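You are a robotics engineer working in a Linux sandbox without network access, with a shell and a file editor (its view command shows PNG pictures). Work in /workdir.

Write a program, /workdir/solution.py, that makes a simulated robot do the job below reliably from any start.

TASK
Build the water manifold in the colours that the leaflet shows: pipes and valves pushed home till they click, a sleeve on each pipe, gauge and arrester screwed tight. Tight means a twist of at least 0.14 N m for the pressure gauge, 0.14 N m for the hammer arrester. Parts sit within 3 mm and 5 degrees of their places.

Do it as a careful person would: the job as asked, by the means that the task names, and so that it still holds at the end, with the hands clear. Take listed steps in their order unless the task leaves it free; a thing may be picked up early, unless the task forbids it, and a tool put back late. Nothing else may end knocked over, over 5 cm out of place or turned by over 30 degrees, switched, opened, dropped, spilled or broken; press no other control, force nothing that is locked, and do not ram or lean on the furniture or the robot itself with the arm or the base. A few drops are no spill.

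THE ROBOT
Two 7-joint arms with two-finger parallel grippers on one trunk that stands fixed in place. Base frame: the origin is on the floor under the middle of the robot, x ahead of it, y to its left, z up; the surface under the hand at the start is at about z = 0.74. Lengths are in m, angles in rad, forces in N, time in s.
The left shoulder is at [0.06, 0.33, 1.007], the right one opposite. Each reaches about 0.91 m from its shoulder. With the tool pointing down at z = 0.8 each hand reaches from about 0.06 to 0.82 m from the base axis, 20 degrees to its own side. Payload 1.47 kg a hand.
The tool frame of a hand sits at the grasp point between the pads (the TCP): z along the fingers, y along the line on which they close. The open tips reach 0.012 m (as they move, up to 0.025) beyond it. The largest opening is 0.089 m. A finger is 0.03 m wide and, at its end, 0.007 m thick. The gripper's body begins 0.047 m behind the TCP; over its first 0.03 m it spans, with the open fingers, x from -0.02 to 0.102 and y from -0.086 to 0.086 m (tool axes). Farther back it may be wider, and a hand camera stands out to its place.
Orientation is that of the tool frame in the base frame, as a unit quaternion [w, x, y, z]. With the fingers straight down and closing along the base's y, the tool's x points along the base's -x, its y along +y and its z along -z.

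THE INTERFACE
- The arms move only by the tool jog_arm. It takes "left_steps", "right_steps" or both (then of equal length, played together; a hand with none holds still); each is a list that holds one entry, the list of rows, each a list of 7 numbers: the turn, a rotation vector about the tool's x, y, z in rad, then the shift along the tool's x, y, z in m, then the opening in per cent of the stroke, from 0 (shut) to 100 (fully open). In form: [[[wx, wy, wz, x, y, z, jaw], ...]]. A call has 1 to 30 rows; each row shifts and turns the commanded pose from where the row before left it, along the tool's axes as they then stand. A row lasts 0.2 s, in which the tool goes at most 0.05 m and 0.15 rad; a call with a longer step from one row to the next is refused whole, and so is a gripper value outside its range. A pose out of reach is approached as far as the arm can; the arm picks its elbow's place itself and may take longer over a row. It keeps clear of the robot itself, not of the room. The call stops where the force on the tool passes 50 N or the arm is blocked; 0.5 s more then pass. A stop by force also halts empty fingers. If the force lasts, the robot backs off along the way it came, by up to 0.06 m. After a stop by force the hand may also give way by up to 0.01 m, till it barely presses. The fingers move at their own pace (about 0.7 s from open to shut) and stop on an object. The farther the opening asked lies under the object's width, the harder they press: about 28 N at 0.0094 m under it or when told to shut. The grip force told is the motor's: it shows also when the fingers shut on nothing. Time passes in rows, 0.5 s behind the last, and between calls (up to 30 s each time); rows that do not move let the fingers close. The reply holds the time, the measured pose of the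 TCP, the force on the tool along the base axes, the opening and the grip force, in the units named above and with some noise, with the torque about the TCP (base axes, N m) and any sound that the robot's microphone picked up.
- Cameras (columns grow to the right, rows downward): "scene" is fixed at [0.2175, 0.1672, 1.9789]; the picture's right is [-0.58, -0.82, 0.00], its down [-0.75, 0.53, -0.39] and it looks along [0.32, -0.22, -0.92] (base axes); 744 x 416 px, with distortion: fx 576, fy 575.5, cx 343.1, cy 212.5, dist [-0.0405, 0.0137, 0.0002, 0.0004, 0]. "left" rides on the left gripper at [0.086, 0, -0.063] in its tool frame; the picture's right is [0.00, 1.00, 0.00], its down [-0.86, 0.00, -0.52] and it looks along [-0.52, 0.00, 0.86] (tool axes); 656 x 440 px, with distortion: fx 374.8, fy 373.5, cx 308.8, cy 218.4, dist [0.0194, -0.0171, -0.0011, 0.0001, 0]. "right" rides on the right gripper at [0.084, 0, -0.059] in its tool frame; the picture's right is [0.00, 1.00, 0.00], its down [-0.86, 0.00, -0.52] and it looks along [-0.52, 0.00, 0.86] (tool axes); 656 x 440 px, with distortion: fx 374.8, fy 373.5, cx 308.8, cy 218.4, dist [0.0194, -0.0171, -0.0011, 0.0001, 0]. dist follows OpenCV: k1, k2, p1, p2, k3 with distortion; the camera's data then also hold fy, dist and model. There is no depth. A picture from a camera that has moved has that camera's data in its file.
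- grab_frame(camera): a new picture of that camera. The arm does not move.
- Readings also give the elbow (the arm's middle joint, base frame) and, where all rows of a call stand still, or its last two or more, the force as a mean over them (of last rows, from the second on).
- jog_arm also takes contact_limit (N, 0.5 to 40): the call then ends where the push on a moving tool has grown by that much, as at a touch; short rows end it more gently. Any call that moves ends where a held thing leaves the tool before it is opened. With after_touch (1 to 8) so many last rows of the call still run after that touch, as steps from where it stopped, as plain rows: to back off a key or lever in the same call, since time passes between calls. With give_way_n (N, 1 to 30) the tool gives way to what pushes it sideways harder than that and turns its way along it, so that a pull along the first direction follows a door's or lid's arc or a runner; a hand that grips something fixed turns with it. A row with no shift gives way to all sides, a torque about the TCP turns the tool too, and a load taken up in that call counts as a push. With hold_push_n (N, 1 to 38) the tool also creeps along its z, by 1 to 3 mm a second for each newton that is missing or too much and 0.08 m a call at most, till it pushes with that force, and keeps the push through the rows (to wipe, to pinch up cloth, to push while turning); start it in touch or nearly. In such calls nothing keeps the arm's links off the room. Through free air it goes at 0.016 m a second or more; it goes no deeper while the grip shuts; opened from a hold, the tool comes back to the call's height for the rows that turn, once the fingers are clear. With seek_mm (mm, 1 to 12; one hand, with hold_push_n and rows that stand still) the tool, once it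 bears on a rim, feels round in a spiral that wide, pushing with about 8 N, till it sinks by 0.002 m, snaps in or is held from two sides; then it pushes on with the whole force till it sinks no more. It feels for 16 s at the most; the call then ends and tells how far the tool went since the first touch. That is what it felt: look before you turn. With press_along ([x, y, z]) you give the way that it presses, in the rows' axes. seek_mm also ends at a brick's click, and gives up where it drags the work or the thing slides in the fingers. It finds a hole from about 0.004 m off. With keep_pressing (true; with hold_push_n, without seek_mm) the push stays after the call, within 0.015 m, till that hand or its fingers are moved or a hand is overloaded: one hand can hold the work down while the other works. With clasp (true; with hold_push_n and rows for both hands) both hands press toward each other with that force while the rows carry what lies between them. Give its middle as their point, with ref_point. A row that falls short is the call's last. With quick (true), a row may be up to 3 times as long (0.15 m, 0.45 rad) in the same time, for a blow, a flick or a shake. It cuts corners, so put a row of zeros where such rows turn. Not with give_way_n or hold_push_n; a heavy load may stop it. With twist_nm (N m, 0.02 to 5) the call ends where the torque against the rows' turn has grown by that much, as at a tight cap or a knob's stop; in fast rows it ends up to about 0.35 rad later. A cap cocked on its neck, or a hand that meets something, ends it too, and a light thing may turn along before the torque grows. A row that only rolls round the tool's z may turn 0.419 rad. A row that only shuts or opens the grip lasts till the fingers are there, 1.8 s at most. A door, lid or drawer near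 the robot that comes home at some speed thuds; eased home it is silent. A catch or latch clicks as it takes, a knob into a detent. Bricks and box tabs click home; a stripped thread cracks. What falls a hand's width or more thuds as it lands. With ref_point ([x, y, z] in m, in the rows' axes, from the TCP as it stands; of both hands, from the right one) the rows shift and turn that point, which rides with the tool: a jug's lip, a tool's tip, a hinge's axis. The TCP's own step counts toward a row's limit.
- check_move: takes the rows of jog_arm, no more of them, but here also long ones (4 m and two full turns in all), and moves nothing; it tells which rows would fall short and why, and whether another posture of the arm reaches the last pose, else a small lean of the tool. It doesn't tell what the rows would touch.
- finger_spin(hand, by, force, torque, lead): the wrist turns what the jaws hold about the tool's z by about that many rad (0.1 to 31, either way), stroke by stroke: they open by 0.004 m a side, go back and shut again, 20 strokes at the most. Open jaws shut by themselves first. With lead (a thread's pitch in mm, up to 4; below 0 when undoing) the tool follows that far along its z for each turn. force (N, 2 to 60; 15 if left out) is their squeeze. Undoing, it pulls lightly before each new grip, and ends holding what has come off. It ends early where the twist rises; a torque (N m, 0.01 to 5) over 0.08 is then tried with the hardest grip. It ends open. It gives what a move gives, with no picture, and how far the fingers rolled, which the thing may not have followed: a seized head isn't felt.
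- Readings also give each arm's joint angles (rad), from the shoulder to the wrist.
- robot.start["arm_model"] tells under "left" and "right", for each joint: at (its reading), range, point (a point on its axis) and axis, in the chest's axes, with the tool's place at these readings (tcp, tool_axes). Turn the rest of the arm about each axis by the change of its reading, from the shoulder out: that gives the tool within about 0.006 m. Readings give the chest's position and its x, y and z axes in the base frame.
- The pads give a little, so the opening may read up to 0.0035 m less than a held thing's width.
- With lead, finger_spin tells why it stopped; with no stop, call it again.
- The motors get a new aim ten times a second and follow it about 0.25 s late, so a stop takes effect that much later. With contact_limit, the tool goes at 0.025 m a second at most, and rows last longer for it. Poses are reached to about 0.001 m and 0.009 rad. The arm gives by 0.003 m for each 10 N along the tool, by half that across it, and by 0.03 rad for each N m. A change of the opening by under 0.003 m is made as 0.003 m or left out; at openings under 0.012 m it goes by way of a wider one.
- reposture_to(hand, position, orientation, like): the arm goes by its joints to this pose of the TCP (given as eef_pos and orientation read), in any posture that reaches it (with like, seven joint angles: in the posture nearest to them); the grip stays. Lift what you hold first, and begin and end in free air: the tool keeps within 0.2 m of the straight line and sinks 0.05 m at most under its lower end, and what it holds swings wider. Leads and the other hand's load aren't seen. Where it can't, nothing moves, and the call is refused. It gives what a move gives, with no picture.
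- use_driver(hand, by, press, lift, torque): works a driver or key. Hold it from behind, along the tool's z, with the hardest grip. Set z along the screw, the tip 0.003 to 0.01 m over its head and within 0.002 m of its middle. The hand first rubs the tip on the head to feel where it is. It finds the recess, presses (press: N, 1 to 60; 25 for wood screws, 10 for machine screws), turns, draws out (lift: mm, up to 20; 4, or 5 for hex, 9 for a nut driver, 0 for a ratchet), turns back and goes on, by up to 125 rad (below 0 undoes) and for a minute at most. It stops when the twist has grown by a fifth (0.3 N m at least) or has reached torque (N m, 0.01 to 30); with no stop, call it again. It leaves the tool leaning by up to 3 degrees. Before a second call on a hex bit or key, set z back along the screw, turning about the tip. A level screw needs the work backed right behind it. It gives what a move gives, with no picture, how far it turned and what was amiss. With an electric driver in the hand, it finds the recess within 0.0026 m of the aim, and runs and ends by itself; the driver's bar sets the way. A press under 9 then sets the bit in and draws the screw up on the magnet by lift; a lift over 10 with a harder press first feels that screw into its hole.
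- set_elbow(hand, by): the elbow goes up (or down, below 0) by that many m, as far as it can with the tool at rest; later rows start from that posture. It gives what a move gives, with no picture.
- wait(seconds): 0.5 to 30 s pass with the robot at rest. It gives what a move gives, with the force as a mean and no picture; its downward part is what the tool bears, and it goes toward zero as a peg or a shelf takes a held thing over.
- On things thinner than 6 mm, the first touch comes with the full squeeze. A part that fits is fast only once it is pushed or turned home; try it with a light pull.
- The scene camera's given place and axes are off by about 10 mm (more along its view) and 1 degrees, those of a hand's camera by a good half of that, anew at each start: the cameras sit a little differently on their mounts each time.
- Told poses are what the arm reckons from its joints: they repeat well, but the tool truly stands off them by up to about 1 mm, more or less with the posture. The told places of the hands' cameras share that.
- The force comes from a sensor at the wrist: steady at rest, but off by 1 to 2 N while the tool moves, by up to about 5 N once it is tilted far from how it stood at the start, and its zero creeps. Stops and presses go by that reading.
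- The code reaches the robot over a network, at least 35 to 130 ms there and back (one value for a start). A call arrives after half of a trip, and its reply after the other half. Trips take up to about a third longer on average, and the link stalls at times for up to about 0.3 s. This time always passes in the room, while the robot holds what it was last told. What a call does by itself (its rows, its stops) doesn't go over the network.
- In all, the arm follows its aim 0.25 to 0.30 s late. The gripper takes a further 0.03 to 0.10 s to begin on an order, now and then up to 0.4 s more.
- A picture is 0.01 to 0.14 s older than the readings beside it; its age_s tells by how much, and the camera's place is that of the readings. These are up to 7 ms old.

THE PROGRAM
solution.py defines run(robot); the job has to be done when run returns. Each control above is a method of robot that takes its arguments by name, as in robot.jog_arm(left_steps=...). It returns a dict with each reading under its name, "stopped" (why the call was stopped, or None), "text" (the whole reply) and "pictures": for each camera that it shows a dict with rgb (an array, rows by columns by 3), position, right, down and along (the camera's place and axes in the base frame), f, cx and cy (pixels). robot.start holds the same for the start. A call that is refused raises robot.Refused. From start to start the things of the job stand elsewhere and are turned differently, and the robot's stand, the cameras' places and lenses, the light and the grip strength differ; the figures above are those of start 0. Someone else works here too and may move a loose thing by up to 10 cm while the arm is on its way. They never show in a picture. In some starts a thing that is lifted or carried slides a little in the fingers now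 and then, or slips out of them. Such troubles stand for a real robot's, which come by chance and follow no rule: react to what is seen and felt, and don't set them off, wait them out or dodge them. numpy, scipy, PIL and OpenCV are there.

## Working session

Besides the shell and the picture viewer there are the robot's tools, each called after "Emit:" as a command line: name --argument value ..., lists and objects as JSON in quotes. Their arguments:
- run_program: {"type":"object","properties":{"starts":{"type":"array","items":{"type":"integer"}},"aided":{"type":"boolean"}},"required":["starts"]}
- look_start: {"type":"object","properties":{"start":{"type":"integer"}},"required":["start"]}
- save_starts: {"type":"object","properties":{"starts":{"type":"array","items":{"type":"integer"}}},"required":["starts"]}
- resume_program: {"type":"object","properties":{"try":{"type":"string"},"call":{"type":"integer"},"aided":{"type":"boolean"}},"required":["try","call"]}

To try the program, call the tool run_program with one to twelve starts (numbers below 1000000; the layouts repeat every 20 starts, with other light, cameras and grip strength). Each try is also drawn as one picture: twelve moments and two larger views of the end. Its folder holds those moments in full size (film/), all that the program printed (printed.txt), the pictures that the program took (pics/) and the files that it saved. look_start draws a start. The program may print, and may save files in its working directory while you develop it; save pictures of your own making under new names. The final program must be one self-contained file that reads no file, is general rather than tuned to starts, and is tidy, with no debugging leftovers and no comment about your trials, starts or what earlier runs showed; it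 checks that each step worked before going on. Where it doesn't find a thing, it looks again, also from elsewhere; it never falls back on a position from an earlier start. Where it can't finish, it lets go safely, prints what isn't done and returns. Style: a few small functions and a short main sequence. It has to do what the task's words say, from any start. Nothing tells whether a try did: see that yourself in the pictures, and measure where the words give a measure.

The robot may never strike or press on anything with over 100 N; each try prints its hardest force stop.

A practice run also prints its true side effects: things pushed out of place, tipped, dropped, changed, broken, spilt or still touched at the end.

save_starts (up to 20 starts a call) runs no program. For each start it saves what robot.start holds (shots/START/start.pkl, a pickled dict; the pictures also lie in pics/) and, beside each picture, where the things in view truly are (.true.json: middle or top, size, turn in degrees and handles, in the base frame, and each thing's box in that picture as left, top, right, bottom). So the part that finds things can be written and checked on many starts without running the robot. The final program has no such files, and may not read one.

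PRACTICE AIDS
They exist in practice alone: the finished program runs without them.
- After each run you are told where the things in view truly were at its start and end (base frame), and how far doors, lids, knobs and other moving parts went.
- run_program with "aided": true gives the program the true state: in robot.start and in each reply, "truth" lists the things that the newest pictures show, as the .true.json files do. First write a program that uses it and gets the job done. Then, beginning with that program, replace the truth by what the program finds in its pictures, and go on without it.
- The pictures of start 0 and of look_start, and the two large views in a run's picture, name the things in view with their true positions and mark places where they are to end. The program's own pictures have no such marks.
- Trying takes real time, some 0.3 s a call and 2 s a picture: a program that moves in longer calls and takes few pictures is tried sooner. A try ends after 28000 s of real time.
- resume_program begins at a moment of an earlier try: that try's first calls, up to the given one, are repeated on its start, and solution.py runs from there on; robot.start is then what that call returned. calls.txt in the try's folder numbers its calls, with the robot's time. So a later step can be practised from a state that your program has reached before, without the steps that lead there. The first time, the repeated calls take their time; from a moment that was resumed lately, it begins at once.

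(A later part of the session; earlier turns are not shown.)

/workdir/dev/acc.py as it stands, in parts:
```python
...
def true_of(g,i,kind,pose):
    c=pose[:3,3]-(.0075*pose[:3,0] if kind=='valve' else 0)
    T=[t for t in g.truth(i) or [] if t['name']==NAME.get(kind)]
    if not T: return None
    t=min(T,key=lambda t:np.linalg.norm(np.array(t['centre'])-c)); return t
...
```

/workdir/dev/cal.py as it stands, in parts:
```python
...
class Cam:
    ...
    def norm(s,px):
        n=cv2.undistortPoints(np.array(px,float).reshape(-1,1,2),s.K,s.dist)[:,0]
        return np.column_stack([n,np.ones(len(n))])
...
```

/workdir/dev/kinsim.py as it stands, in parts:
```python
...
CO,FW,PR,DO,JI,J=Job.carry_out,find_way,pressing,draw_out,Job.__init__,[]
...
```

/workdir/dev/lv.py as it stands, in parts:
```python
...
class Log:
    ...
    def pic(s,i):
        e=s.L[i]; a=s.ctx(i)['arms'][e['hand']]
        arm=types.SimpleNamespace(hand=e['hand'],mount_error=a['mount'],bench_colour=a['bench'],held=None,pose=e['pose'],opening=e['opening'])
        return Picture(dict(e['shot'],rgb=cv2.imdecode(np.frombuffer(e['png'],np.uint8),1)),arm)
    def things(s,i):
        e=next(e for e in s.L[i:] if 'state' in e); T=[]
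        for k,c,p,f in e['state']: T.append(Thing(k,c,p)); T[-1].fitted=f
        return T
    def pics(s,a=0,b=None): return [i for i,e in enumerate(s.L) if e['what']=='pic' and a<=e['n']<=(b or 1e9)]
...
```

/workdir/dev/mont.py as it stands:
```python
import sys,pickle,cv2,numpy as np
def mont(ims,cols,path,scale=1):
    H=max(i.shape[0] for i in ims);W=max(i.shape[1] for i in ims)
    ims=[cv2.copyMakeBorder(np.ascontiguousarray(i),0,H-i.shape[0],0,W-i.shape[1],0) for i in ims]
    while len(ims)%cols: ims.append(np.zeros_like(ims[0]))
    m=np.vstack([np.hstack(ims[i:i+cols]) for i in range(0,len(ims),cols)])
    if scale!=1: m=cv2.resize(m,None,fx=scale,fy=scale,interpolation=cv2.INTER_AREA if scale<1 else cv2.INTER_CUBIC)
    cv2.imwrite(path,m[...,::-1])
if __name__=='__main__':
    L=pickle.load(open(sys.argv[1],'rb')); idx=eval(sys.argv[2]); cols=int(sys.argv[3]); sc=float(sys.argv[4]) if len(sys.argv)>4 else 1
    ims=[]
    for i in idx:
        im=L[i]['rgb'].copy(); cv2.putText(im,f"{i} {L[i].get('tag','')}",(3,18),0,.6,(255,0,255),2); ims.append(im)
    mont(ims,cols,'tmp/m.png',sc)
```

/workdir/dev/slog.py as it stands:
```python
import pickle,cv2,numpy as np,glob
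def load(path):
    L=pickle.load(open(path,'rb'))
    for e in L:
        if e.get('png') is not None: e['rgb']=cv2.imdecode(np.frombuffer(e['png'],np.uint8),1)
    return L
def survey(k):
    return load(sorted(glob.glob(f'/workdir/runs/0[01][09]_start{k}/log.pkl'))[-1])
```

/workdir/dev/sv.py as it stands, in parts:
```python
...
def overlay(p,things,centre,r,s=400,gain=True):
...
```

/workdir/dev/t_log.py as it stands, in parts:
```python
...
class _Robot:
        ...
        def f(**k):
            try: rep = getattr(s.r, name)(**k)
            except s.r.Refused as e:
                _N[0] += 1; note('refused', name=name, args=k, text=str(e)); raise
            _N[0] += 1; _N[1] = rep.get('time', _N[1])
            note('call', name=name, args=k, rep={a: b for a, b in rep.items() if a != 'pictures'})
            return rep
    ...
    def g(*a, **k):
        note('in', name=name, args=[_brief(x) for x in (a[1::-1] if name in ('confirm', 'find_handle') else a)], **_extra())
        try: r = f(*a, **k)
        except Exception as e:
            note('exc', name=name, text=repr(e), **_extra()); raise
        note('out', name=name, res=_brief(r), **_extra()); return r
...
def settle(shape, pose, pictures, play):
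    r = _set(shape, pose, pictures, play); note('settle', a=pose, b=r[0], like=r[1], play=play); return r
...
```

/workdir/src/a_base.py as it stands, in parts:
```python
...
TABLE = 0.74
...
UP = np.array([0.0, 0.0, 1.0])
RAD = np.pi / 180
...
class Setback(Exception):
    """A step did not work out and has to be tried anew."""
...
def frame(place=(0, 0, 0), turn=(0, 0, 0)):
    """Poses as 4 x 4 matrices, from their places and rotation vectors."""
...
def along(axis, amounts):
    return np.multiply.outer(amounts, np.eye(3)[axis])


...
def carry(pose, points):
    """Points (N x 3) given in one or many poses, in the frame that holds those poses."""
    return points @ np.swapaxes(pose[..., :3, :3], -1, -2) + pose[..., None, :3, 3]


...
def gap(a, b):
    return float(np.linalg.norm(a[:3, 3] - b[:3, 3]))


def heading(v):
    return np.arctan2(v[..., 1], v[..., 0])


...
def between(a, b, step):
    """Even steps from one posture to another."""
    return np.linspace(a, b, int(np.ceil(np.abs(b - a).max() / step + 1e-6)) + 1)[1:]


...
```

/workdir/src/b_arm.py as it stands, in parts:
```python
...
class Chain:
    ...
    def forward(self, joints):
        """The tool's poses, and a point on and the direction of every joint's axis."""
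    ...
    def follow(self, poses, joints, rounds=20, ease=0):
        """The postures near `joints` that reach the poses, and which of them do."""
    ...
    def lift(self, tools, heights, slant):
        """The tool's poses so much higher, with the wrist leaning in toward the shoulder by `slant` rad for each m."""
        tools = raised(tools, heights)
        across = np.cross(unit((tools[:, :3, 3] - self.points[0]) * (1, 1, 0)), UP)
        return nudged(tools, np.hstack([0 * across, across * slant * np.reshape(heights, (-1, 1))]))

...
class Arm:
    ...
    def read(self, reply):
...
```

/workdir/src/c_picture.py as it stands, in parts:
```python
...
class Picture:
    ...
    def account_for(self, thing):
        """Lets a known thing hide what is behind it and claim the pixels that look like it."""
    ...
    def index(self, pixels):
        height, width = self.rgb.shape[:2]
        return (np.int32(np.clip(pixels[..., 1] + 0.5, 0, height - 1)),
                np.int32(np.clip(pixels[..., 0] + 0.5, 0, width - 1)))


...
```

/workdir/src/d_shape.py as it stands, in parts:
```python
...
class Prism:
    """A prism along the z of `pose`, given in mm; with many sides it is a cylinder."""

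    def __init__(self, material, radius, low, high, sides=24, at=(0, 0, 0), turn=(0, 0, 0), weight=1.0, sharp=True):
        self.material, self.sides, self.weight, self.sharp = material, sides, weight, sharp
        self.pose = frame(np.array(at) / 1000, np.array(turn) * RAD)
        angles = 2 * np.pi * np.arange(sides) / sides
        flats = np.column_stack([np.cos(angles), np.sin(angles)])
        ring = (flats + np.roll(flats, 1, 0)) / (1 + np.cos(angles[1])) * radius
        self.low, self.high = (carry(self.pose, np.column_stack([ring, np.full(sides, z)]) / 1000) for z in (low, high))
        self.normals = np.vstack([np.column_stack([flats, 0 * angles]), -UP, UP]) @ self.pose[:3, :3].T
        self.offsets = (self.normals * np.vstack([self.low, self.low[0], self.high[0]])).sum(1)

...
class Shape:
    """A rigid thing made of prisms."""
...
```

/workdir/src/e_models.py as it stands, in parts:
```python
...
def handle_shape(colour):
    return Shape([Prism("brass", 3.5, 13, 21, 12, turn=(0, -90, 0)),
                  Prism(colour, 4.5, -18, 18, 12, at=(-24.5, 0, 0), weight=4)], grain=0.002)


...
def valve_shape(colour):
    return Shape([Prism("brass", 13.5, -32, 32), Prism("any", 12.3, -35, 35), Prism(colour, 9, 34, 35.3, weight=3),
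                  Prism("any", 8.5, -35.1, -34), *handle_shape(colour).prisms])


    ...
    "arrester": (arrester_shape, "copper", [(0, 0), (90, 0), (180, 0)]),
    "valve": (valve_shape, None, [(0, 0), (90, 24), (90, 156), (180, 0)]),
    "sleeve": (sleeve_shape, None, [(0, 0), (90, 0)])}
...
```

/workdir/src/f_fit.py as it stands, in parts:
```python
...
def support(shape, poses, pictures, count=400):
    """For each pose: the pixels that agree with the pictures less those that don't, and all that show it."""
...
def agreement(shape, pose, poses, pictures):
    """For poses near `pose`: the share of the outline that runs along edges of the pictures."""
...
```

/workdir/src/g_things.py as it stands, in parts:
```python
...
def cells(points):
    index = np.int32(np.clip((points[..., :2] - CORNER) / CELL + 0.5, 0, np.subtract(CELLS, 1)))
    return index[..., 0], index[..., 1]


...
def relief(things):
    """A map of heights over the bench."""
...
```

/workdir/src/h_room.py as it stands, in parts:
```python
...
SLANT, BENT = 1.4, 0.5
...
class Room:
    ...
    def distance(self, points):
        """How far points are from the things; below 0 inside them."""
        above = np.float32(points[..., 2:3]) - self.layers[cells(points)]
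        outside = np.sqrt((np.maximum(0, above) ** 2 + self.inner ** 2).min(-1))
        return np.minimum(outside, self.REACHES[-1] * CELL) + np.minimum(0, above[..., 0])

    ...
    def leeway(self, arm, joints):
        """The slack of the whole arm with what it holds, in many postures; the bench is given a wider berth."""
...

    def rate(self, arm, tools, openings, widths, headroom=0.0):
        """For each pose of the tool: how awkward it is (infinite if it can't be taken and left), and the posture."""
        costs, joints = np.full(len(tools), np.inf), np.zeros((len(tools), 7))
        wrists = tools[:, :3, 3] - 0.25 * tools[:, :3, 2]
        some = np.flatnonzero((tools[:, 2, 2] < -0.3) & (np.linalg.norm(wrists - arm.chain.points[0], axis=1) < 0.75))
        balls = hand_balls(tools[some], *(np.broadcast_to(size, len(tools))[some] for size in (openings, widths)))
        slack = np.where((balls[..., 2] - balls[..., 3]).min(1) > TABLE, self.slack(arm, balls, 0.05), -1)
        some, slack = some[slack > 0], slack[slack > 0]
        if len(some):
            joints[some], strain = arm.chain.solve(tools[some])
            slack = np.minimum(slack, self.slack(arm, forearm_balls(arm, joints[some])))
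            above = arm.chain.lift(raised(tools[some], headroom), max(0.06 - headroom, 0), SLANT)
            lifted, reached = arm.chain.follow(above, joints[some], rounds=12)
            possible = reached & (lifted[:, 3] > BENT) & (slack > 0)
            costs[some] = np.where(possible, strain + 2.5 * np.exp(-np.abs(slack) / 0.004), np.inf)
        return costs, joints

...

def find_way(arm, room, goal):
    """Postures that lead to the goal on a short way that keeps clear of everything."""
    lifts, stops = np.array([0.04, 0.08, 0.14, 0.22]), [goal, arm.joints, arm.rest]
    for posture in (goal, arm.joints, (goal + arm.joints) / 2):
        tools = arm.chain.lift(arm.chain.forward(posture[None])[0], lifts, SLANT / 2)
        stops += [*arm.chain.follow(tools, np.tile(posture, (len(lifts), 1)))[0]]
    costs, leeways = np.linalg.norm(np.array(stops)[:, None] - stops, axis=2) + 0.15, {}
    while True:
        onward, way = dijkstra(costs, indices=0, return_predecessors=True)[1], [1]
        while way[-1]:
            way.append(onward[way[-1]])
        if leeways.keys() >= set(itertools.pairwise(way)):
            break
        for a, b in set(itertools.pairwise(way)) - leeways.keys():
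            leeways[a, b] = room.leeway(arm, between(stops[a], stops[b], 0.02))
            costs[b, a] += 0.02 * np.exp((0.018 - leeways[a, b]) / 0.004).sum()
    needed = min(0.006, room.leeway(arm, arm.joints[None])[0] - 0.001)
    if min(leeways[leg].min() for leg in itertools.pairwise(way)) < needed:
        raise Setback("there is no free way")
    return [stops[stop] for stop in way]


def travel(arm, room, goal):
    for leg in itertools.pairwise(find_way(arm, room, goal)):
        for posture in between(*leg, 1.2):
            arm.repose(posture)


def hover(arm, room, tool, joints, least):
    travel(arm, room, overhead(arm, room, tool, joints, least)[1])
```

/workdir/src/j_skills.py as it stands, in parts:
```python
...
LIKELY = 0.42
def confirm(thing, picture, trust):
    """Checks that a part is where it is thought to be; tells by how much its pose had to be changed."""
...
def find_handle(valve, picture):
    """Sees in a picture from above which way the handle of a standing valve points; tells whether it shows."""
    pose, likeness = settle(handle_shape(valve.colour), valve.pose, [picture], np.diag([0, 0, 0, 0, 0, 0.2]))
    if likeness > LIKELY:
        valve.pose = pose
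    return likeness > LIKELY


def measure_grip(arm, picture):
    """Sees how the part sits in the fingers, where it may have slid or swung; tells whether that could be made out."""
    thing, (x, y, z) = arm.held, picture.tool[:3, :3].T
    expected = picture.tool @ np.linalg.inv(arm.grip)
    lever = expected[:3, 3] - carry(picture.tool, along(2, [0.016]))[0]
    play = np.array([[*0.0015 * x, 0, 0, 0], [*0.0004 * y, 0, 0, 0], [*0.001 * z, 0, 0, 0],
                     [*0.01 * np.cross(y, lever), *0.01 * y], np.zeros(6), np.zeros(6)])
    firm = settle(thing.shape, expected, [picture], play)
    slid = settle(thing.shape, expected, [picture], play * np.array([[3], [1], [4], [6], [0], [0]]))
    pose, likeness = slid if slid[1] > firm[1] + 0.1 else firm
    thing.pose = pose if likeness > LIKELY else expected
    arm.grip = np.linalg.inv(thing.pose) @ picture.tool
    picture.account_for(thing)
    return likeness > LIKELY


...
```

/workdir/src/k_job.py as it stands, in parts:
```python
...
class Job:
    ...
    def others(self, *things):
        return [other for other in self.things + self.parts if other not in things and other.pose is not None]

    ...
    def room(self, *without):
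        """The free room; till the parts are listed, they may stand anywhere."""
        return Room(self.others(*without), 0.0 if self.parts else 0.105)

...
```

View /workdir/tmp/m.png

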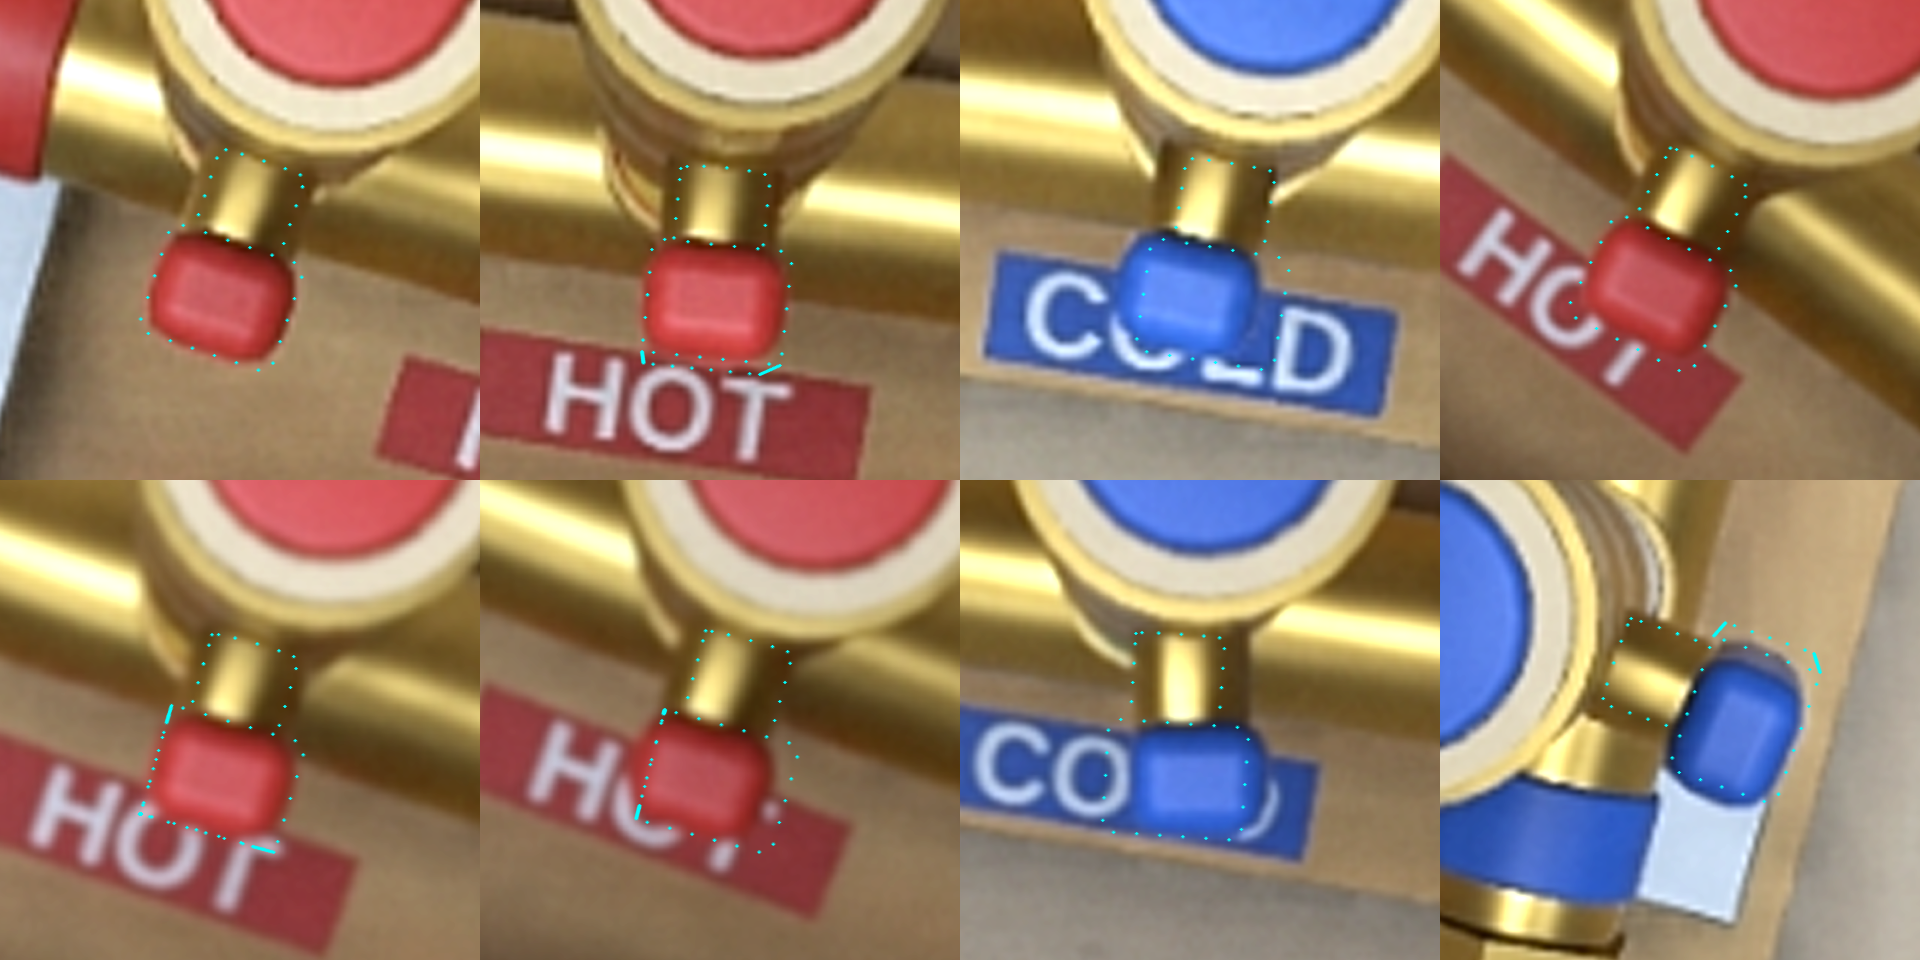

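```bash
cd /workdir; python3 - <<'E'
import re
s=open('src/d_shape.py').read()
s=s.replace('''    """A prism along the z of `pose`, given in mm; with many sides it is a cylinder."""

    def __init__(self, material, radius, low, high, sides=24, at=(0, 0, 0), turn=(0, 0, 0), weight=1.0, sharp=True):
''','''    """A prism along the z of `pose`, in mm: with many sides a cylinder, which `flat` widens to a rounded box."""

    def __init__(self, material, radius, low, high, sides=24, at=(0, 0, 0), turn=(0, 0, 0), flat=(0, 0), weight=1.0,
                 sharp=True):
''')
s=s.replace('''        self.low, self.high = (carry(self.pose, np.column_stack([ring, np.full(sides, z)]) / 1000) for z in (low, high))
''','''        ring += np.sign(ring) * flat
        self.low, self.high = (carry(self.pose, np.column_stack([ring, [z] * sides]) / 1000) for z in (low, high))
''')
open('src/d_shape.py','w').write(s)
E
cd dev; cat > x.py <<'E'
from lv import *
D=pickle.load(open('/workdir/tmp/handles.pkl','rb'))
def yaw(T): return np.degrees(heading(T[:3,0]))
def test(name,mk):
    S={c:mk(c) for c in('red','blue')}; E=[];L=[]
    for k,n,p,a,b,c,y in D:
        pose,l=settle(S[c],a,[p],np.diag([0,0,0,0,0,.2])); E.append((yaw(pose)-y+180)%360-180); L.append(l)
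    E=np.array(E); print(name,'mean %.2f sd %.2f max %.1f'%(E.mean(),E.std(),abs(E).max()),'like',np.percentile(L,[0,10,50,100]),flush=True); return E
for a,b,cr,h,r in ((4.25,5.3,3,16,5),(4.25,5.3,3,16,4.7),(4.25,5.3,3,16,4.4),(4.25,5.1,3,16,4.7),(4.25,5.5,3,16,4.7),(4.25,5.3,2,16,4.7),(4.,5.3,3,16,4.7),(4.5,5.3,3,16,4.7),(4.25,5.3,3,16,5.3)):
    E=test((a,b,cr,h,r),lambda c:Shape([Prism("brass", r, 13, 21, 12, turn=(0, -90, 0),sharp=False),Prism(c,cr,-h,h,12,at=(-24.5,0,0),flat=(a-cr,b-cr),weight=4,sharp=False)],grain=.001))
    print(np.round(E,1))
E
OMP_NUM_THREADS=1 python3 x.py | grep like
```

```text
(4.25, 5.3, 3, 16, 5) mean -0.04 sd 0.42 max 1.2 like [0.157 0.284 0.553 0.761]
(4.25, 5.3, 3, 16, 4.7) mean 0.02 sd 0.45 max 1.5 like [0.202 0.318 0.604 0.77 ]
(4.25, 5.3, 3, 16, 4.4) mean -0.02 sd 0.48 max 2.0 like [0.262 0.348 0.598 0.801]
(4.25, 5.1, 3, 16, 4.7) mean 0.03 sd 0.57 max 1.9 like [0.222 0.341 0.594 0.766]
(4.25, 5.5, 3, 16, 4.7) mean -0.01 sd 0.47 max 1.5 like [0.199 0.338 0.589 0.792]
(4.25, 5.3, 2, 16, 4.7) mean 0.04 sd 0.48 max 1.6 like [0.195 0.291 0.578 0.78 ]
(4.0, 5.3, 3, 16, 4.7) mean 0.02 sd 0.46 max 1.6 like [0.248 0.354 0.598 0.768]
(4.5, 5.3, 3, 16, 4.7) mean 0.03 sd 0.44 max 1.5 like [0.154 0.277 0.602 0.778]
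(4.25, 5.3, 3, 16, 5.3) mean -0.06 sd 0.51 max 2.6 like [0.118 0.244 0.495 0.734]
```

```bash
cd /workdir/dev; cat > x.py <<'E'
from lv import *
D=pickle.load(open('/workdir/tmp/handles.pkl','rb'))
def yaw(T): return np.degrees(heading(T[:3,0]))
a,b,cr,h,r=4.1,5.4,3,16,4.7
S={c:Shape([Prism("brass", r, 13, 21, 12, turn=(0, -90, 0),sharp=False),Prism(c,cr,-h,h,12,at=(-24.5,0,0),flat=(a-cr,b-cr),weight=4,sharp=False)],grain=.001) for c in('red','blue')}
R=[]
for k,n,p,a,b,c,y in D:
    pose,l=settle(S[c],a,[p],np.diag([0,0,0,0,0,.2])); g,s=support(S[c],pose[None],[p])
    F=[settle(S[c],a@frame(turn=t*RAD*UP),[p],np.diag([0,0,0,0,0,.2])) for t in (60,-70)]
    G=[np.divide(*support(S[c],f[0][None],[p]))[0] for f in F]
    R.append((l,g[0]/s[0],max(f[1] for f in F),max(G),pose,p,c,k))
R.sort(key=lambda r:r[0])
for r in R[:25]: print(r[-1],np.array(r[:4]))
print(np.percentile([r[:4] for r in R],[0,10,50,90,100],axis=0))
mont([overlay(r[5],[(S[r[6]],r[4])],carry(r[4],np.array([[-.02,0,.018]]))[0],.018,s=480) for r in R[:16:2]],4,'/workdir/tmp/m.png',1)
E
OMP_NUM_THREADS=1 python3 x.py
```

```text
104 [ 0.236  0.946  0.306 -0.756]
104 [ 0.258  0.94   0.325 -0.756]
104 [ 0.271  0.991  0.336 -0.76 ]
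104 [ 0.28   0.957  0.369 -0.762]
104 [ 0.284  0.904  0.34  -0.76 ]
104 [ 0.287  0.927  0.404 -0.787]
104 [ 0.306  0.991  0.357 -0.767]
104 [ 0.31   0.995  0.378 -0.771]
104 [ 0.329  0.908  0.311 -0.77 ]
104 [ 0.334  0.884  0.357 -0.758]
104 [ 0.363  0.929  0.302 -0.8  ]
104 [ 0.366  0.914  0.328 -0.76 ]
108 [ 0.377  0.919  0.321 -0.761]
104 [ 0.393  0.946  0.375 -0.773]
100 [ 0.409  0.921  0.289 -0.822]
104 [ 0.419  0.877  0.325 -0.784]
104 [ 0.424  0.929  0.352 -0.76 ]
104 [ 0.431  0.992  0.331 -0.771]
104 [ 0.435  0.941  0.317 -0.743]
104 [ 0.456  0.934  0.353 -0.791]
104 [ 0.47   0.974  0.33  -0.771]
104 [ 0.48   0.931  0.298 -0.774]
104 [ 0.487  0.847  0.304 -0.759]
100 [ 0.494  0.994  0.323 -0.786]
106 [ 0.494  0.914  0.359 -0.767]
[[ 0.236  0.806  0.173 -0.822]
 [ 0.323  0.859  0.273 -0.786]
 [ 0.592  0.929  0.324 -0.756]
 [ 0.729  0.991  0.361  0.656]
 [ 0.766  0.998  0.404  0.897]]
```

View /workdir/tmp/m.png

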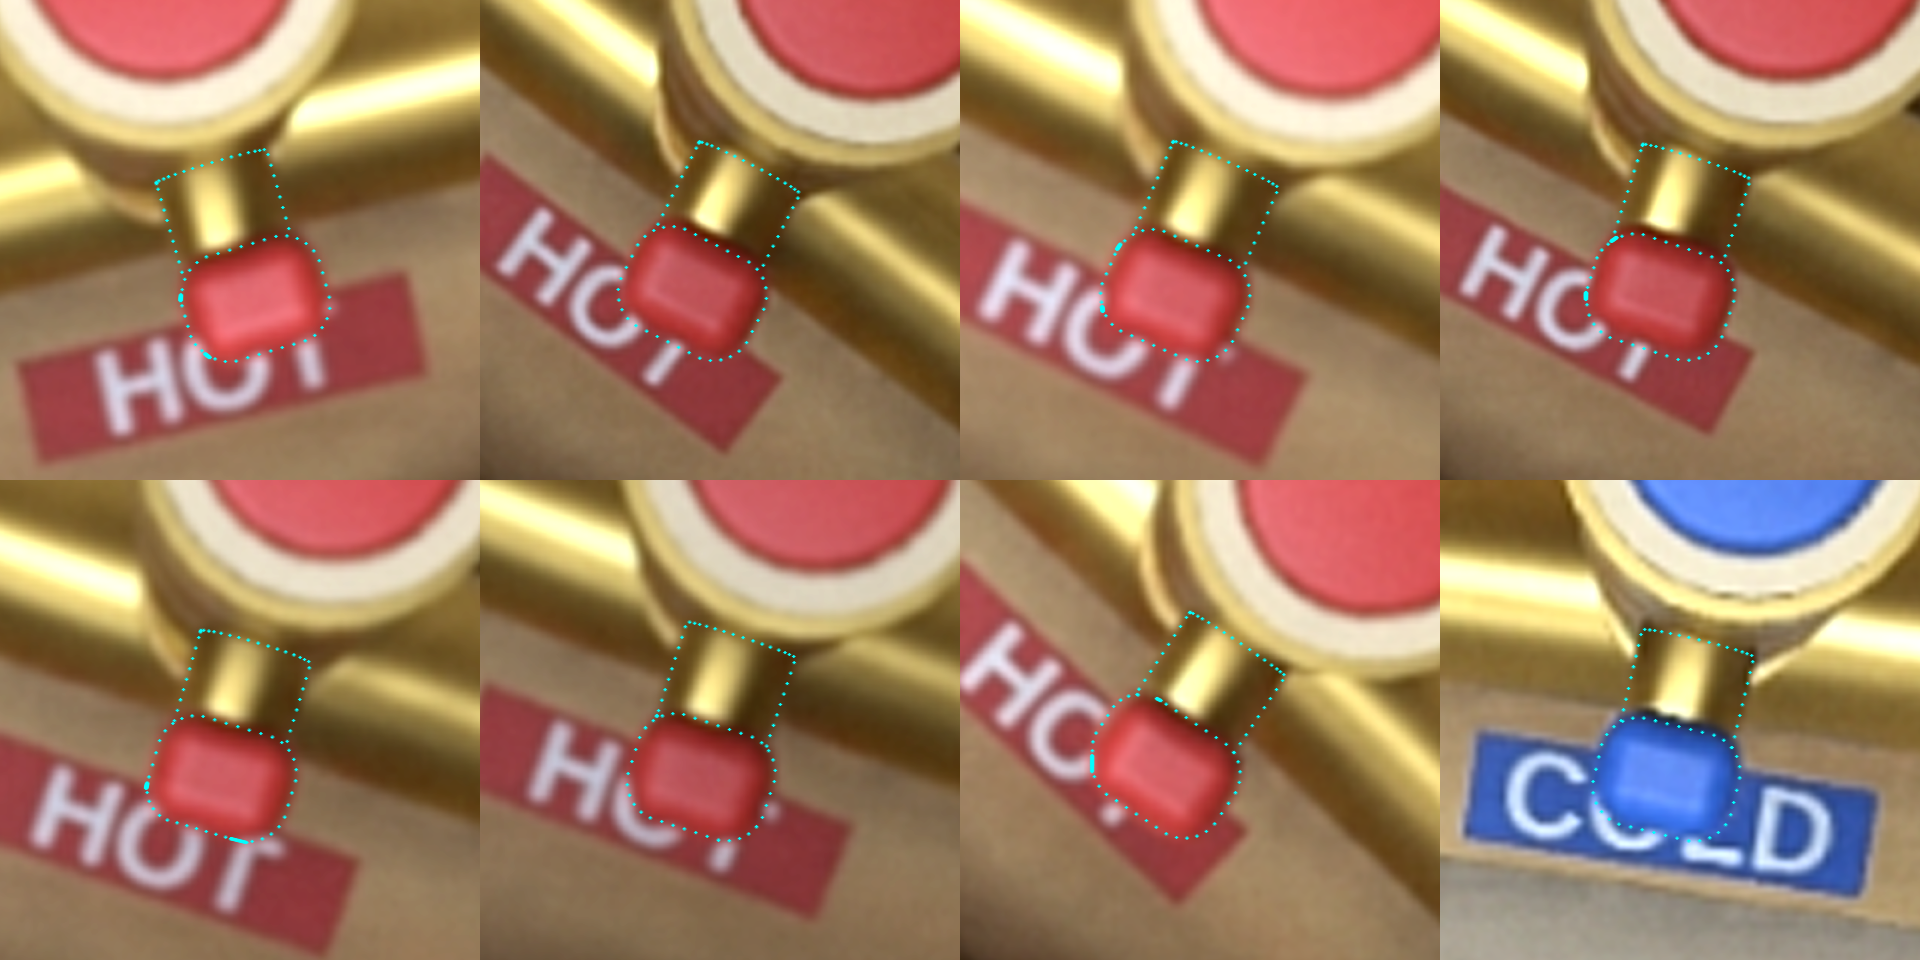

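```bash
cd /workdir
python3 - <<'E'
s=open('src/e_models.py').read()
s=s.replace('''    return Shape([Prism("brass", 3.5, 13, 21, 12, turn=(0, -90, 0)),
                  Prism(colour, 4.5, -18, 18, 12, at=(-24.5, 0, 0), weight=4)], grain=0.002)''','''    return Shape([Prism("brass", 4.7, 13, 21, 12, turn=(0, -90, 0), sharp=False),
                  Prism(colour, 3, -17.5, 17.5, 12, at=(-24.5, 0, 0), flat=(1.2, 2.4), weight=4, sharp=False)], 0.001)''')
s=s.replace('(90, 24), (90, 156)','(90, 16), (90, 164)')
s=s.replace('Prism(colour, 9, 34, 35.3, weight=3)','Prism(colour, 9.3, 34, 35.3, weight=3)')
open('src/e_models.py','w').write(s)
s=open('src/j_skills.py').read()
a=s.index('    pose, likeness = settle(handle_shape'); b=s.index('def measure_grip')
s=s[:a]+'''    shape = handle_shape(valve.colour)
    pose, likeness = settle(shape, valve.pose, [picture], np.diag([0, 0, 0, 0, 0, 0.2]))
    shows = likeness > LIKELY / 2 and support(shape, pose[None], [picture])[0][0] > 0
    valve.pose = pose if shows else valve.pose
    return shows


'''+s[b:]
open('src/j_skills.py','w').write(s)
E
cd dev; cat kinsim.py; cat > x.py <<'E'
from lv import *
from acc import true_of
def yaw(T): return np.degrees(heading(T[:3,0]))
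R=[]
for k in (100,104,105,106,107,108):
    g=Log(16,k)
    for i,e in enumerate(g.L):
        if e['what']=='in' and e['name']=='find_handle':
            j=next(j for j in range(i,len(g.L)) if g.L[j]['what']=='settle'); s=g.L[j]
            t=true_of(g,j,'valve',s['a'])
            if not t or np.linalg.norm(np.array(t['centre'])-s['a'][:3,3])>.02: continue
            p=g.pic(max(x for x in g.pics() if x<j))
            T=g.things(i); v=min((x for x in T if x.kind=='valve' and x.pose is not None),key=lambda x:gap(x.pose,s['a']))
            for o in T:
                if o is not v: p.account_for(o)
            confirm(v,p,0); l0=agreement(v.shape,v.pose,v.pose[None],[p])[0]
            ok=find_handle(v,p); sh=handle_shape(v.colour); gs=support(sh,v.pose[None],[p])
            R.append((ok,yaw(v.pose)-t['yaw']-90,agreement(sh,v.pose,v.pose[None],[p])[0],gs[0][0]/gs[1][0],l0))
R=np.array(R); print(np.percentile(R,[0,5,25,50,75,95,100],axis=0), R[:,1].std())
E
OMP_NUM_THREADS=1 python3 x.py
```

```text
"""whole flow on a kinematic fake robot (no pictures)"""
from sv import *
import sys
import sv; G=vars(sv)
class Bot:
    class Refused(Exception): pass
    def __init__(s,k):
        s.start=pickle.load(open(f'/workdir/shots/{k}/start.pkl','rb')); s.start.setdefault('stopped',None); s.start.setdefault('text','')
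        s.ch={h:Chain(s.start,h) for h in('left','right')}; s.q={h:np.array(s.start[h+'_joint angles']) for h in s.ch}; s.op={h:.089 for h in s.ch}; s.width=0; s.n=0; s.short=[]
    def rep(s,text='',stopped=None):
        s.n+=1; r=dict(stopped=stopped,text=text)
        for h in s.ch:
            T=s.ch[h].forward(s.q[h][None])[0][0]; x,y,z,w=Rotation.from_matrix(T[:3,:3]).as_quat()
            r.update({h+'_orientation':[w,x,y,z],h+'_eef_pos':T[:3,3],h+'_joint angles':s.q[h],h+'_wrist_force':[0,0,0],h+'_opening':s.op[h]})
        return r
    def jog_arm(s,left_steps=None,right_steps=None,**o):
        h='left' if left_steps else 'right'; T=s.ch[h].forward(s.q[h][None])[0][0]
        rows=(left_steps or right_steps)[0]; assert len(rows)<=30
        for r in rows:
            assert np.linalg.norm(r[:3])<=.15 and np.linalg.norm(r[3:6])<=.05
            T=T@frame(r[3:6],r[:3])
        if np.any(np.array(rows)[:,:6]):
            q,ok=s.ch[h].follow(T[None],s.q[h][None],30); s.q[h]=q[0]
            if not ok[0]: s.short.append(T[:3,3])
        s.op[h]=max(rows[-1][6]*.00089,s.width)
        shut=bool(s.op[h]==0)
        return s.rep('snap'*shut,'touch' if shut and o.get('contact_limit')==3 else None)
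    def reposture_to(s,hand,like,**k): s.q[hand]=np.array(like); return s.rep()
    def finger_spin(s,**k): return s.rep('rose to the torque')
def lean_of(T): return np.degrees(np.arctan2(T[2,0],-T[2,2]))
def say(t,m):
    a,b=t.pose@m.grip,m.place@m.grip
    return f"{t.kind[0]}{m.arm.hand[0].upper()}{'F' if m.final else 'S' if abs(m.place[2,2])>.9 else 'L'}({lean_of(a):.0f},{lean_of(b):.0f}){m.cost:.1f}"
def sim(k):
    bot=Bot(k); F=found(k); out=[]; t0=time.time(); TR=Room(found(k)); worst=[9,9]
    def locate_(thing,*a,**kw):
        f=next((f for f in F if (f.kind,f.colour)==(thing.kind,thing.colour)),None)
        if f is None: raise SystemError('lost '+str(thing))
        F.remove(f); thing.pose=f.pose
    def co(s,t,m):
        out.append(say(t,m)); bot.width=m.width-.001; r=CO(s,t,m); bot.width=0; return r
    def fw(arm,room,goal):
        way=FW(arm,room,goal); Q=np.vstack([between(*l,.02) for l in itertools.pairwise(way)])
        worst[0]=min(worst[0],room.leeway(arm,Q).min())
        if not out: worst[1]=min(worst[1],TR.leeway(arm,Q).min())
        return way
    def pr(*a):
        r=PR(*a); len(a[2])==1 and out.append(f"{r[1].hand[0]}{lean_of(r[2]):.0f}"); return r
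    def do(arm,room,tool,posture,shift):
        out.append(f'DRAW{np.round(shift,2)}'); t=min(J[0].parts,key=lambda t:np.linalg.norm(t.pose[:2,3]-tool[:2,3])); F.append(Thing(t.kind,t.colour,frame(shift)@t.pose)); DO(arm,room,tool,posture,shift)
    G.update(draw_out=do,locate=locate_,calibrate=lambda *a:0,confirm=lambda *a,**k:0,measure_grip=lambda *a,**k:True,settle=lambda sh,p,*a,**k:(p,1),find_handle=lambda *a:True,find_way=fw,pressing=pr,
             read_sleeves=lambda *a:{'red':['white','yellow','green'],'blue':['white','green','orange']},print=lambda *a:out.append('**'+' '.join(a)+'**'))
    Arm.look=lambda *s:None; Thing.match=lambda *a:1; Job.carry_out=co
    try: run(bot)
    except SystemError as e: out.append(str(e))
    finally: sys.stdout.write(f"{k} {time.time()-t0:.0f}s calls {bot.n} leeway {np.round(worst,3)*1000} short {np.round(bot.short,2).tolist()} "+' '.join(out).replace('-0','0')+'\n'); sys.stdout.flush()
CO,FW,PR,DO,JI,J=Job.carry_out,find_way,pressing,draw_out,Job.__init__,[]
def ji(s,r): JI(s,r); J[:]=[s]
Job.__init__=ji
if __name__=='__main__':
    for k in eval(sys.argv[1]): sim(k)
[[ 0.    -9.998  0.054 -0.171  0.642]
 [ 0.    -0.639  0.211 -0.028  0.667]
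 [ 1.    -0.206  0.391  0.391  0.733]
 [ 1.     0.06   0.564  0.689  0.771]
 [ 1.     0.384  0.678  0.776  0.792]
 [ 1.     1.78   0.749  0.871  0.844]
 [ 1.     8.146  0.779  0.893  0.869]] 2.03018027981465
```

```bash
cd /workdir/dev; cat > x.py <<'E'
from lv import *
from acc import true_of
def yaw(T): return np.degrees(heading(T[:3,0]))
R=[];ims=[]
for k in (100,104,105,106,107,108):
    g=Log(16,k)
    for i,e in enumerate(g.L):
        if e['what']=='in' and e['name']=='find_handle':
            j=next(j for j in range(i,len(g.L)) if g.L[j]['what']=='settle'); s=g.L[j]
            t=true_of(g,j,'valve',s['a'])
            if not t or np.linalg.norm(np.array(t['centre'])-s['a'][:3,3])>.02: continue
            p=g.pic(max(x for x in g.pics() if x<j))
            T=g.things(i); v=min((x for x in T if x.kind=='valve' and x.pose is not None),key=lambda x:gap(x.pose,s['a']))
            for o in T:
                if o is not v: p.account_for(o)
            confirm(v,p,0); sh=handle_shape(v.colour)
            pose,l=settle(sh,v.pose,[p],np.diag([0,0,0,0,0,.2])); gs=support(sh,pose[None],[p])
            r=(yaw(pose)-t['yaw']-90,l,gs[0][0]/gs[1][0]); R.append(r)
            if abs(r[0])>1.2 or l<.3 or r[2]<.1:
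                print(k,s['n'],np.array(r),(v.pose-s['a'])[:3,3]*1000); ims.append(overlay(p,[(sh,pose),(v.shape,pose)],carry(pose,np.array([[-.012,0,.018]]))[0],.026,s=480))
R=np.array(R); print(np.percentile(R,[0,5,25,50,75,95,100],axis=0), R[:,0].std()); mont(ims[:8],4,'/workdir/tmp/m.png',1)
E
OMP_NUM_THREADS=1 python3 x.py
```

```text
100 1009 [-0.326  0.553  0.091] [ 0.25  -0.188  0.   ]
100 1012 [-0.319  0.484 -0.01 ] [ 0.273 -0.207  0.   ]
100 1030 [-0.363  0.557  0.046] [0.075 0.068 0.   ]
104 840 [0.122 0.242 0.545] [0.003 0.045 0.   ]
104 846 [0.03  0.214 0.623] [0.    0.032 0.   ]
104 852 [-0.213  0.29   0.614] [-0.037  0.064  0.   ]
104 855 [-0.201  0.277  0.527] [0.009 0.066 0.   ]
104 1276 [-0.375  0.575 -0.017] [-0.064  0.048  0.   ]
104 1293 [-0.109  0.5    0.034] [0.399 0.141 0.   ]
104 1296 [-0.3    0.508 -0.012] [0.187 0.094 0.   ]
105 896 [1.424 0.671 0.751] [ 0.046 -0.068  0.   ]
105 969 [0.81  0.471 0.016] [-0.096 -0.005  0.   ]
106 887 [1.557 0.748 0.732] [0.153 0.374 0.   ]
106 954 [-0.316  0.553 -0.017] [0.03  0.058 0.   ]
106 969 [0.483 0.671 0.093] [-0.05   0.068  0.   ]
107 1494 [-0.837  0.569 -0.001] [-0.077 -0.156  0.   ]
107 1512 [ 0.43   0.563 -0.01 ] [0.02  0.154 0.   ]
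107 1569 [1.315 0.724 0.735] [0.089 0.233 0.   ]
108 865 [ 0.505  0.676 -0.017] [ 0.042 -0.113  0.   ]
[[-0.884  0.214 -0.017]
 [-0.572  0.317 -0.011]
 [-0.261  0.476  0.391]
 [ 0.027  0.587  0.689]
 [ 0.317  0.678  0.776]
 [ 0.903  0.749  0.871]
 [ 1.557  0.779  0.893]] 0.46768921797813046
```

```bash
cd /workdir; python3 - <<'E'
s=open('src/j_skills.py').read()
s=s.replace('''    shows = likeness > LIKELY / 2 and support(shape, pose[None], [picture])[0][0] > 0
''','''    (gain,), (seen,) = support(shape, pose[None], [picture])
    shows = likeness + gain / (seen + 1) > LIKELY
''')
open('src/j_skills.py','w').write(s)
s=open('src/h_room.py').read()
a=s.index('def find_way'); b=s.index('def travel')
s=s[:a]+'''def find_way(arm, room, goal):
    """Postures on a short, clear way to the goal; a held part is carried around the things rather than over them."""
    lifts, stops = np.array([0.04, 0.08, 0.14, 0.22]), [goal, arm.joints, arm.rest]
    detours = frame(0.16 * frame(turn=along(2, np.arange(8) * np.pi / 4))[:, :3, 0])
    for posture in (goal, arm.joints, (goal + arm.joints) / 2):
        tools = arm.chain.lift(arm.chain.forward(posture[None])[0], lifts, SLANT / 2)
        stops += [*arm.chain.follow(tools, np.tile(posture, (len(tools), 1)))[0]]
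        if arm.held:
            postures, reached = arm.chain.follow(detours @ tools[0], np.tile(posture, (len(detours), 1)))
            stops += [*postures[reached & (postures[:, 3] > BENT)]]
    costs, leeways = np.linalg.norm(np.array(stops)[:, None] - stops, axis=2) + 0.15, {}
    if arm.held:
        costs += 15 * room.overflown(arm, np.linspace(np.array(stops)[:, None], np.array(stops)[None], 12, axis=2))
    while True:
        onward, way = dijkstra(costs, indices=0, return_predecessors=True)[1], [1]
        while way[-1]:
            way.append(onward[way[-1]])
        if leeways.keys() >= set(itertools.pairwise(way)):
            break
        for a, b in set(itertools.pairwise(way)) - leeways.keys():
            leeways[a, b] = room.leeway(arm, between(stops[a], stops[b], 0.02))
            costs[b, a] += 0.02 * np.exp((0.018 - leeways[a, b]) / 0.004).sum()
    needed = min(0.006, room.leeway(arm, arm.joints[None])[0] - 0.001)
    if min(leeways[leg].min() for leg in itertools.pairwise(way)) < needed:
        raise Setback("there is no free way")
    return [stops[stop] for stop in way]


'''+s[b:]
s=s.replace('''    def rate(self, arm''','''    def overflown(self, arm, ways):
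        """For ways given by their postures: how far the held part is carried over or close beside tall things."""
        places = (arm.chain.forward(ways.reshape(-1, 7))[0] @ np.linalg.inv(arm.grip))[:, :3, 3]
        places = (places * (1, 1, 0) + (TABLE + 0.05) * UP).reshape(*ways.shape[:-1], 3)
        over = np.clip(2 - self.distance(places) / 0.04, 0, 1)
        return (np.linalg.norm(np.diff(places, axis=-2), axis=-1) * (over[..., 1:] + over[..., :-1]) / 2).sum(-1)

    def rate(self, arm''')
open('src/h_room.py','w').write(s)
s=open('dev/kinsim.py').read()
s=s.replace('''        if not out: worst[1]''','''        if arm.held and arm.held.kind=='valve':
            P=(arm.chain.forward(np.vstack([arm.joints,Q]))[0]@np.linalg.inv(arm.grip))[:,:3,3]; TRK.append(P); b=J[0].board.pose[:3,3]; d=np.linalg.norm(np.diff(P,axis=0),axis=1)
            EX[0]+=d.sum(); EX[1]+=d[(abs(P[1:,0]-b[0])<.04)&(abs(P[1:,1]-b[1])<.17)].sum(); EX[2]+=d[(abs(P[1:,0]-b[0])<.08)&(abs(P[1:,1]-b[1])<.19)].sum()
        if not out: worst[1]''')
s=s.replace("worst=[9,9]","worst=[9,9]; EX=np.zeros(3); TRK=[]")
s=s.replace('''finally: sys.stdout.write(f"{k} ''','''finally: pickle.dump((TRK,relief(J[0].others())),open(f'/workdir/tmp/trk{k}.pkl','wb')); sys.stdout.write(f"{k} EX {EX} ''')
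open('dev/kinsim.py','w').write(s)
E
cd dev; export OMP_NUM_THREADS=1; (python3 kinsim.py "[7,4]" > ../tmp/k0.txt &  python3 kinsim.py "[0,5]" > ../tmp/k1.txt; wait); cat ../tmp/k0.txt ../tmp/k1.txt
cat > trk.py <<'E'
from sv import *
import sys
ims=[]
for k in eval(sys.argv[1]):
    T,h=pickle.load(open(f'/workdir/tmp/trk{k}.pkl','rb')); im=cv2.cvtColor(np.uint8(255-np.clip((h-TABLE)*900+40*(h>TABLE+1e-4),0,255)),8)
    for i,P in enumerate(T):
        r,c=cells(P); col=[int(x) for x in np.random.default_rng(i).integers(0,220,3)]
        cv2.polylines(im,[np.column_stack([c,r])],False,col,2); cv2.circle(im,(int(c[0]),int(r[0])),5,col,-1)
    ims.append(im[:600][::-1,::-1].copy())
mont(ims,2,'/workdir/tmp/m.png',.85)
E
python3 trk.py "[7,4,0,5]"
```

```text
7 EX [7.48 0.29 0.68] 155s calls 677 leeway [13. 27.] short [] gLS(0,0)1.3 gRF(0,0)0.0 aLS(45,-45)3.0 aRF(0,0)0.6 pLF(10,10)0.5 l12 pLF(10,10)0.5 l12 pLF(20,20)0.5 r12 pLF(0,0)0.1 l0 pLF(0,0)0.1 l0 pLF(0,0)0.1 l0 sLF(10,10)0.9 sLF(20,20)1.1 sRF(10,10)0.8 sLF(0,0)0.6 sLF(0,0)0.6 sLF(0,0)0.8 vRL(10,10)3.6 vRS(-30,60)2.3 vLF(10,10)0.5 l12 vRL(0,0)4.0 vLS(-30,60)2.7 vRF(-20,-20)0.9 l24 vRL(0,0)3.9 vRS(-30,60)2.6 vRF(10,10)0.8 r12 vLL(-30,-30)4.5 vRS(-30,60)2.2 vLF(0,0)0.3 l0 vRL(10,0)4.4 vLS(45,-45)2.3 vRF(0,0)0.4 r0 vRS(45,-45)2.3 vRF(0,0)0.5 r0 **The manifold is built.**
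4 EX [7.82 0.45 0.85] 115s calls 644 leeway [14. 27.] short [] sLS(20,20)2.0 vLL(20,0)6.0 gRF(0,0)0.1 aLS(45,-45)2.0 aRF(0,0)0.0 pLF(0,0)0.3 l0 pLF(10,10)0.5 r0 pLF(10,10)0.4 r0 pLF(0,0)0.1 l0 pLF(0,0)0.1 l0 pLF(0,0)0.1 l0 sLF(0,0)0.6 sRF(0,0)0.7 sLF(20,20)1.1 sLF(0,0)0.7 sLF(0,0)0.6 sLF(0,0)0.7 vRS(-30,60)2.2 vLF(10,10)0.4 l12 vRL(0,0)3.8 vRS(-30,60)2.4 vLF(10,10)0.6 l12 vRS(45,-45)2.8 vRF(0,0)0.6 r0 vRL(-10,-10)3.5 vRS(45,-45)2.1 vLF(0,0)0.3 r0 vRS(-30,60)2.5 vLF(0,0)0.4 l0 vRS(-30,60)2.4 vLF(0,0)0.5 l0 **The manifold is built.**
0 EX [9.48 0.53 1.25] 102s calls 605 leeway [14. 27.] short [] gLS(10,10)1.3 gRF(0,0)0.0 aLS(-30,60)3.9 aRF(0,0)0.0 pLF(10,10)0.4 r0 pRF(10,10)0.4 r0 pRF(0,0)0.1 r0 pLF(0,0)0.1 l0 pRF(0,0)0.1 r0 pRF(0,0)0.1 r0 sLF(10,10)0.9 sRF(10,10)1.4 sRF(0,0)0.6 sLF(0,0)0.6 sLF(10,10)0.9 sLF(20,20)1.3 vRL(10,10)4.0 vRS(-30,60)2.3 vRF(0,0)0.4 r0 vRS(-30,60)2.7 vRF(0,0)0.6 r0 vRL(0,0)3.8 vRS(-30,60)2.4 vRF(0,0)0.6 r0 vRS(-30,60)2.3 vRF(0,0)0.3 l0 vRS(-30,60)2.5 vRF(0,0)0.6 r0 vRS(-30,60)2.6 vRF(0,0)0.6 r0 **The manifold is built.**
5 EX [7.45 0.47 0.91] 92s calls 639 leeway [14. 27.] short [] sLS(10,10)1.9 gLL(-30,60)4.1 gRS(-30,60)2.1 gRF(0,0)0.3 aLS(45,-45)2.6 aRF(0,0)0.2 pLF(-10,-10)0.3 l0 pLF(0,0)0.3 l0 pLF(0,0)0.1 l0 pLF(0,0)0.1 l0 pLF(0,0)0.1 l0 pLF(0,0)0.0 l0 sLF(0,0)0.6 sRF(20,20)1.2 sRF(10,10)0.8 sLF(10,10)0.8 sLF(0,0)0.6 sLF(0,0)0.7 vLL(10,10)5.3 vRS(-30,60)2.2 vLF(0,0)0.3 l0 vLS(-30,60)2.5 vLF(0,0)0.6 l0 vRS(-30,60)2.4 vLF(10,10)0.6 l12 vRS(-30,60)2.3 vLF(0,0)0.3 l0 vRS(-30,60)2.4 vLF(0,0)0.4 l0 vRS(-30,60)2.4 vLF(0,0)0.4 l0 **The manifold is built.**
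```

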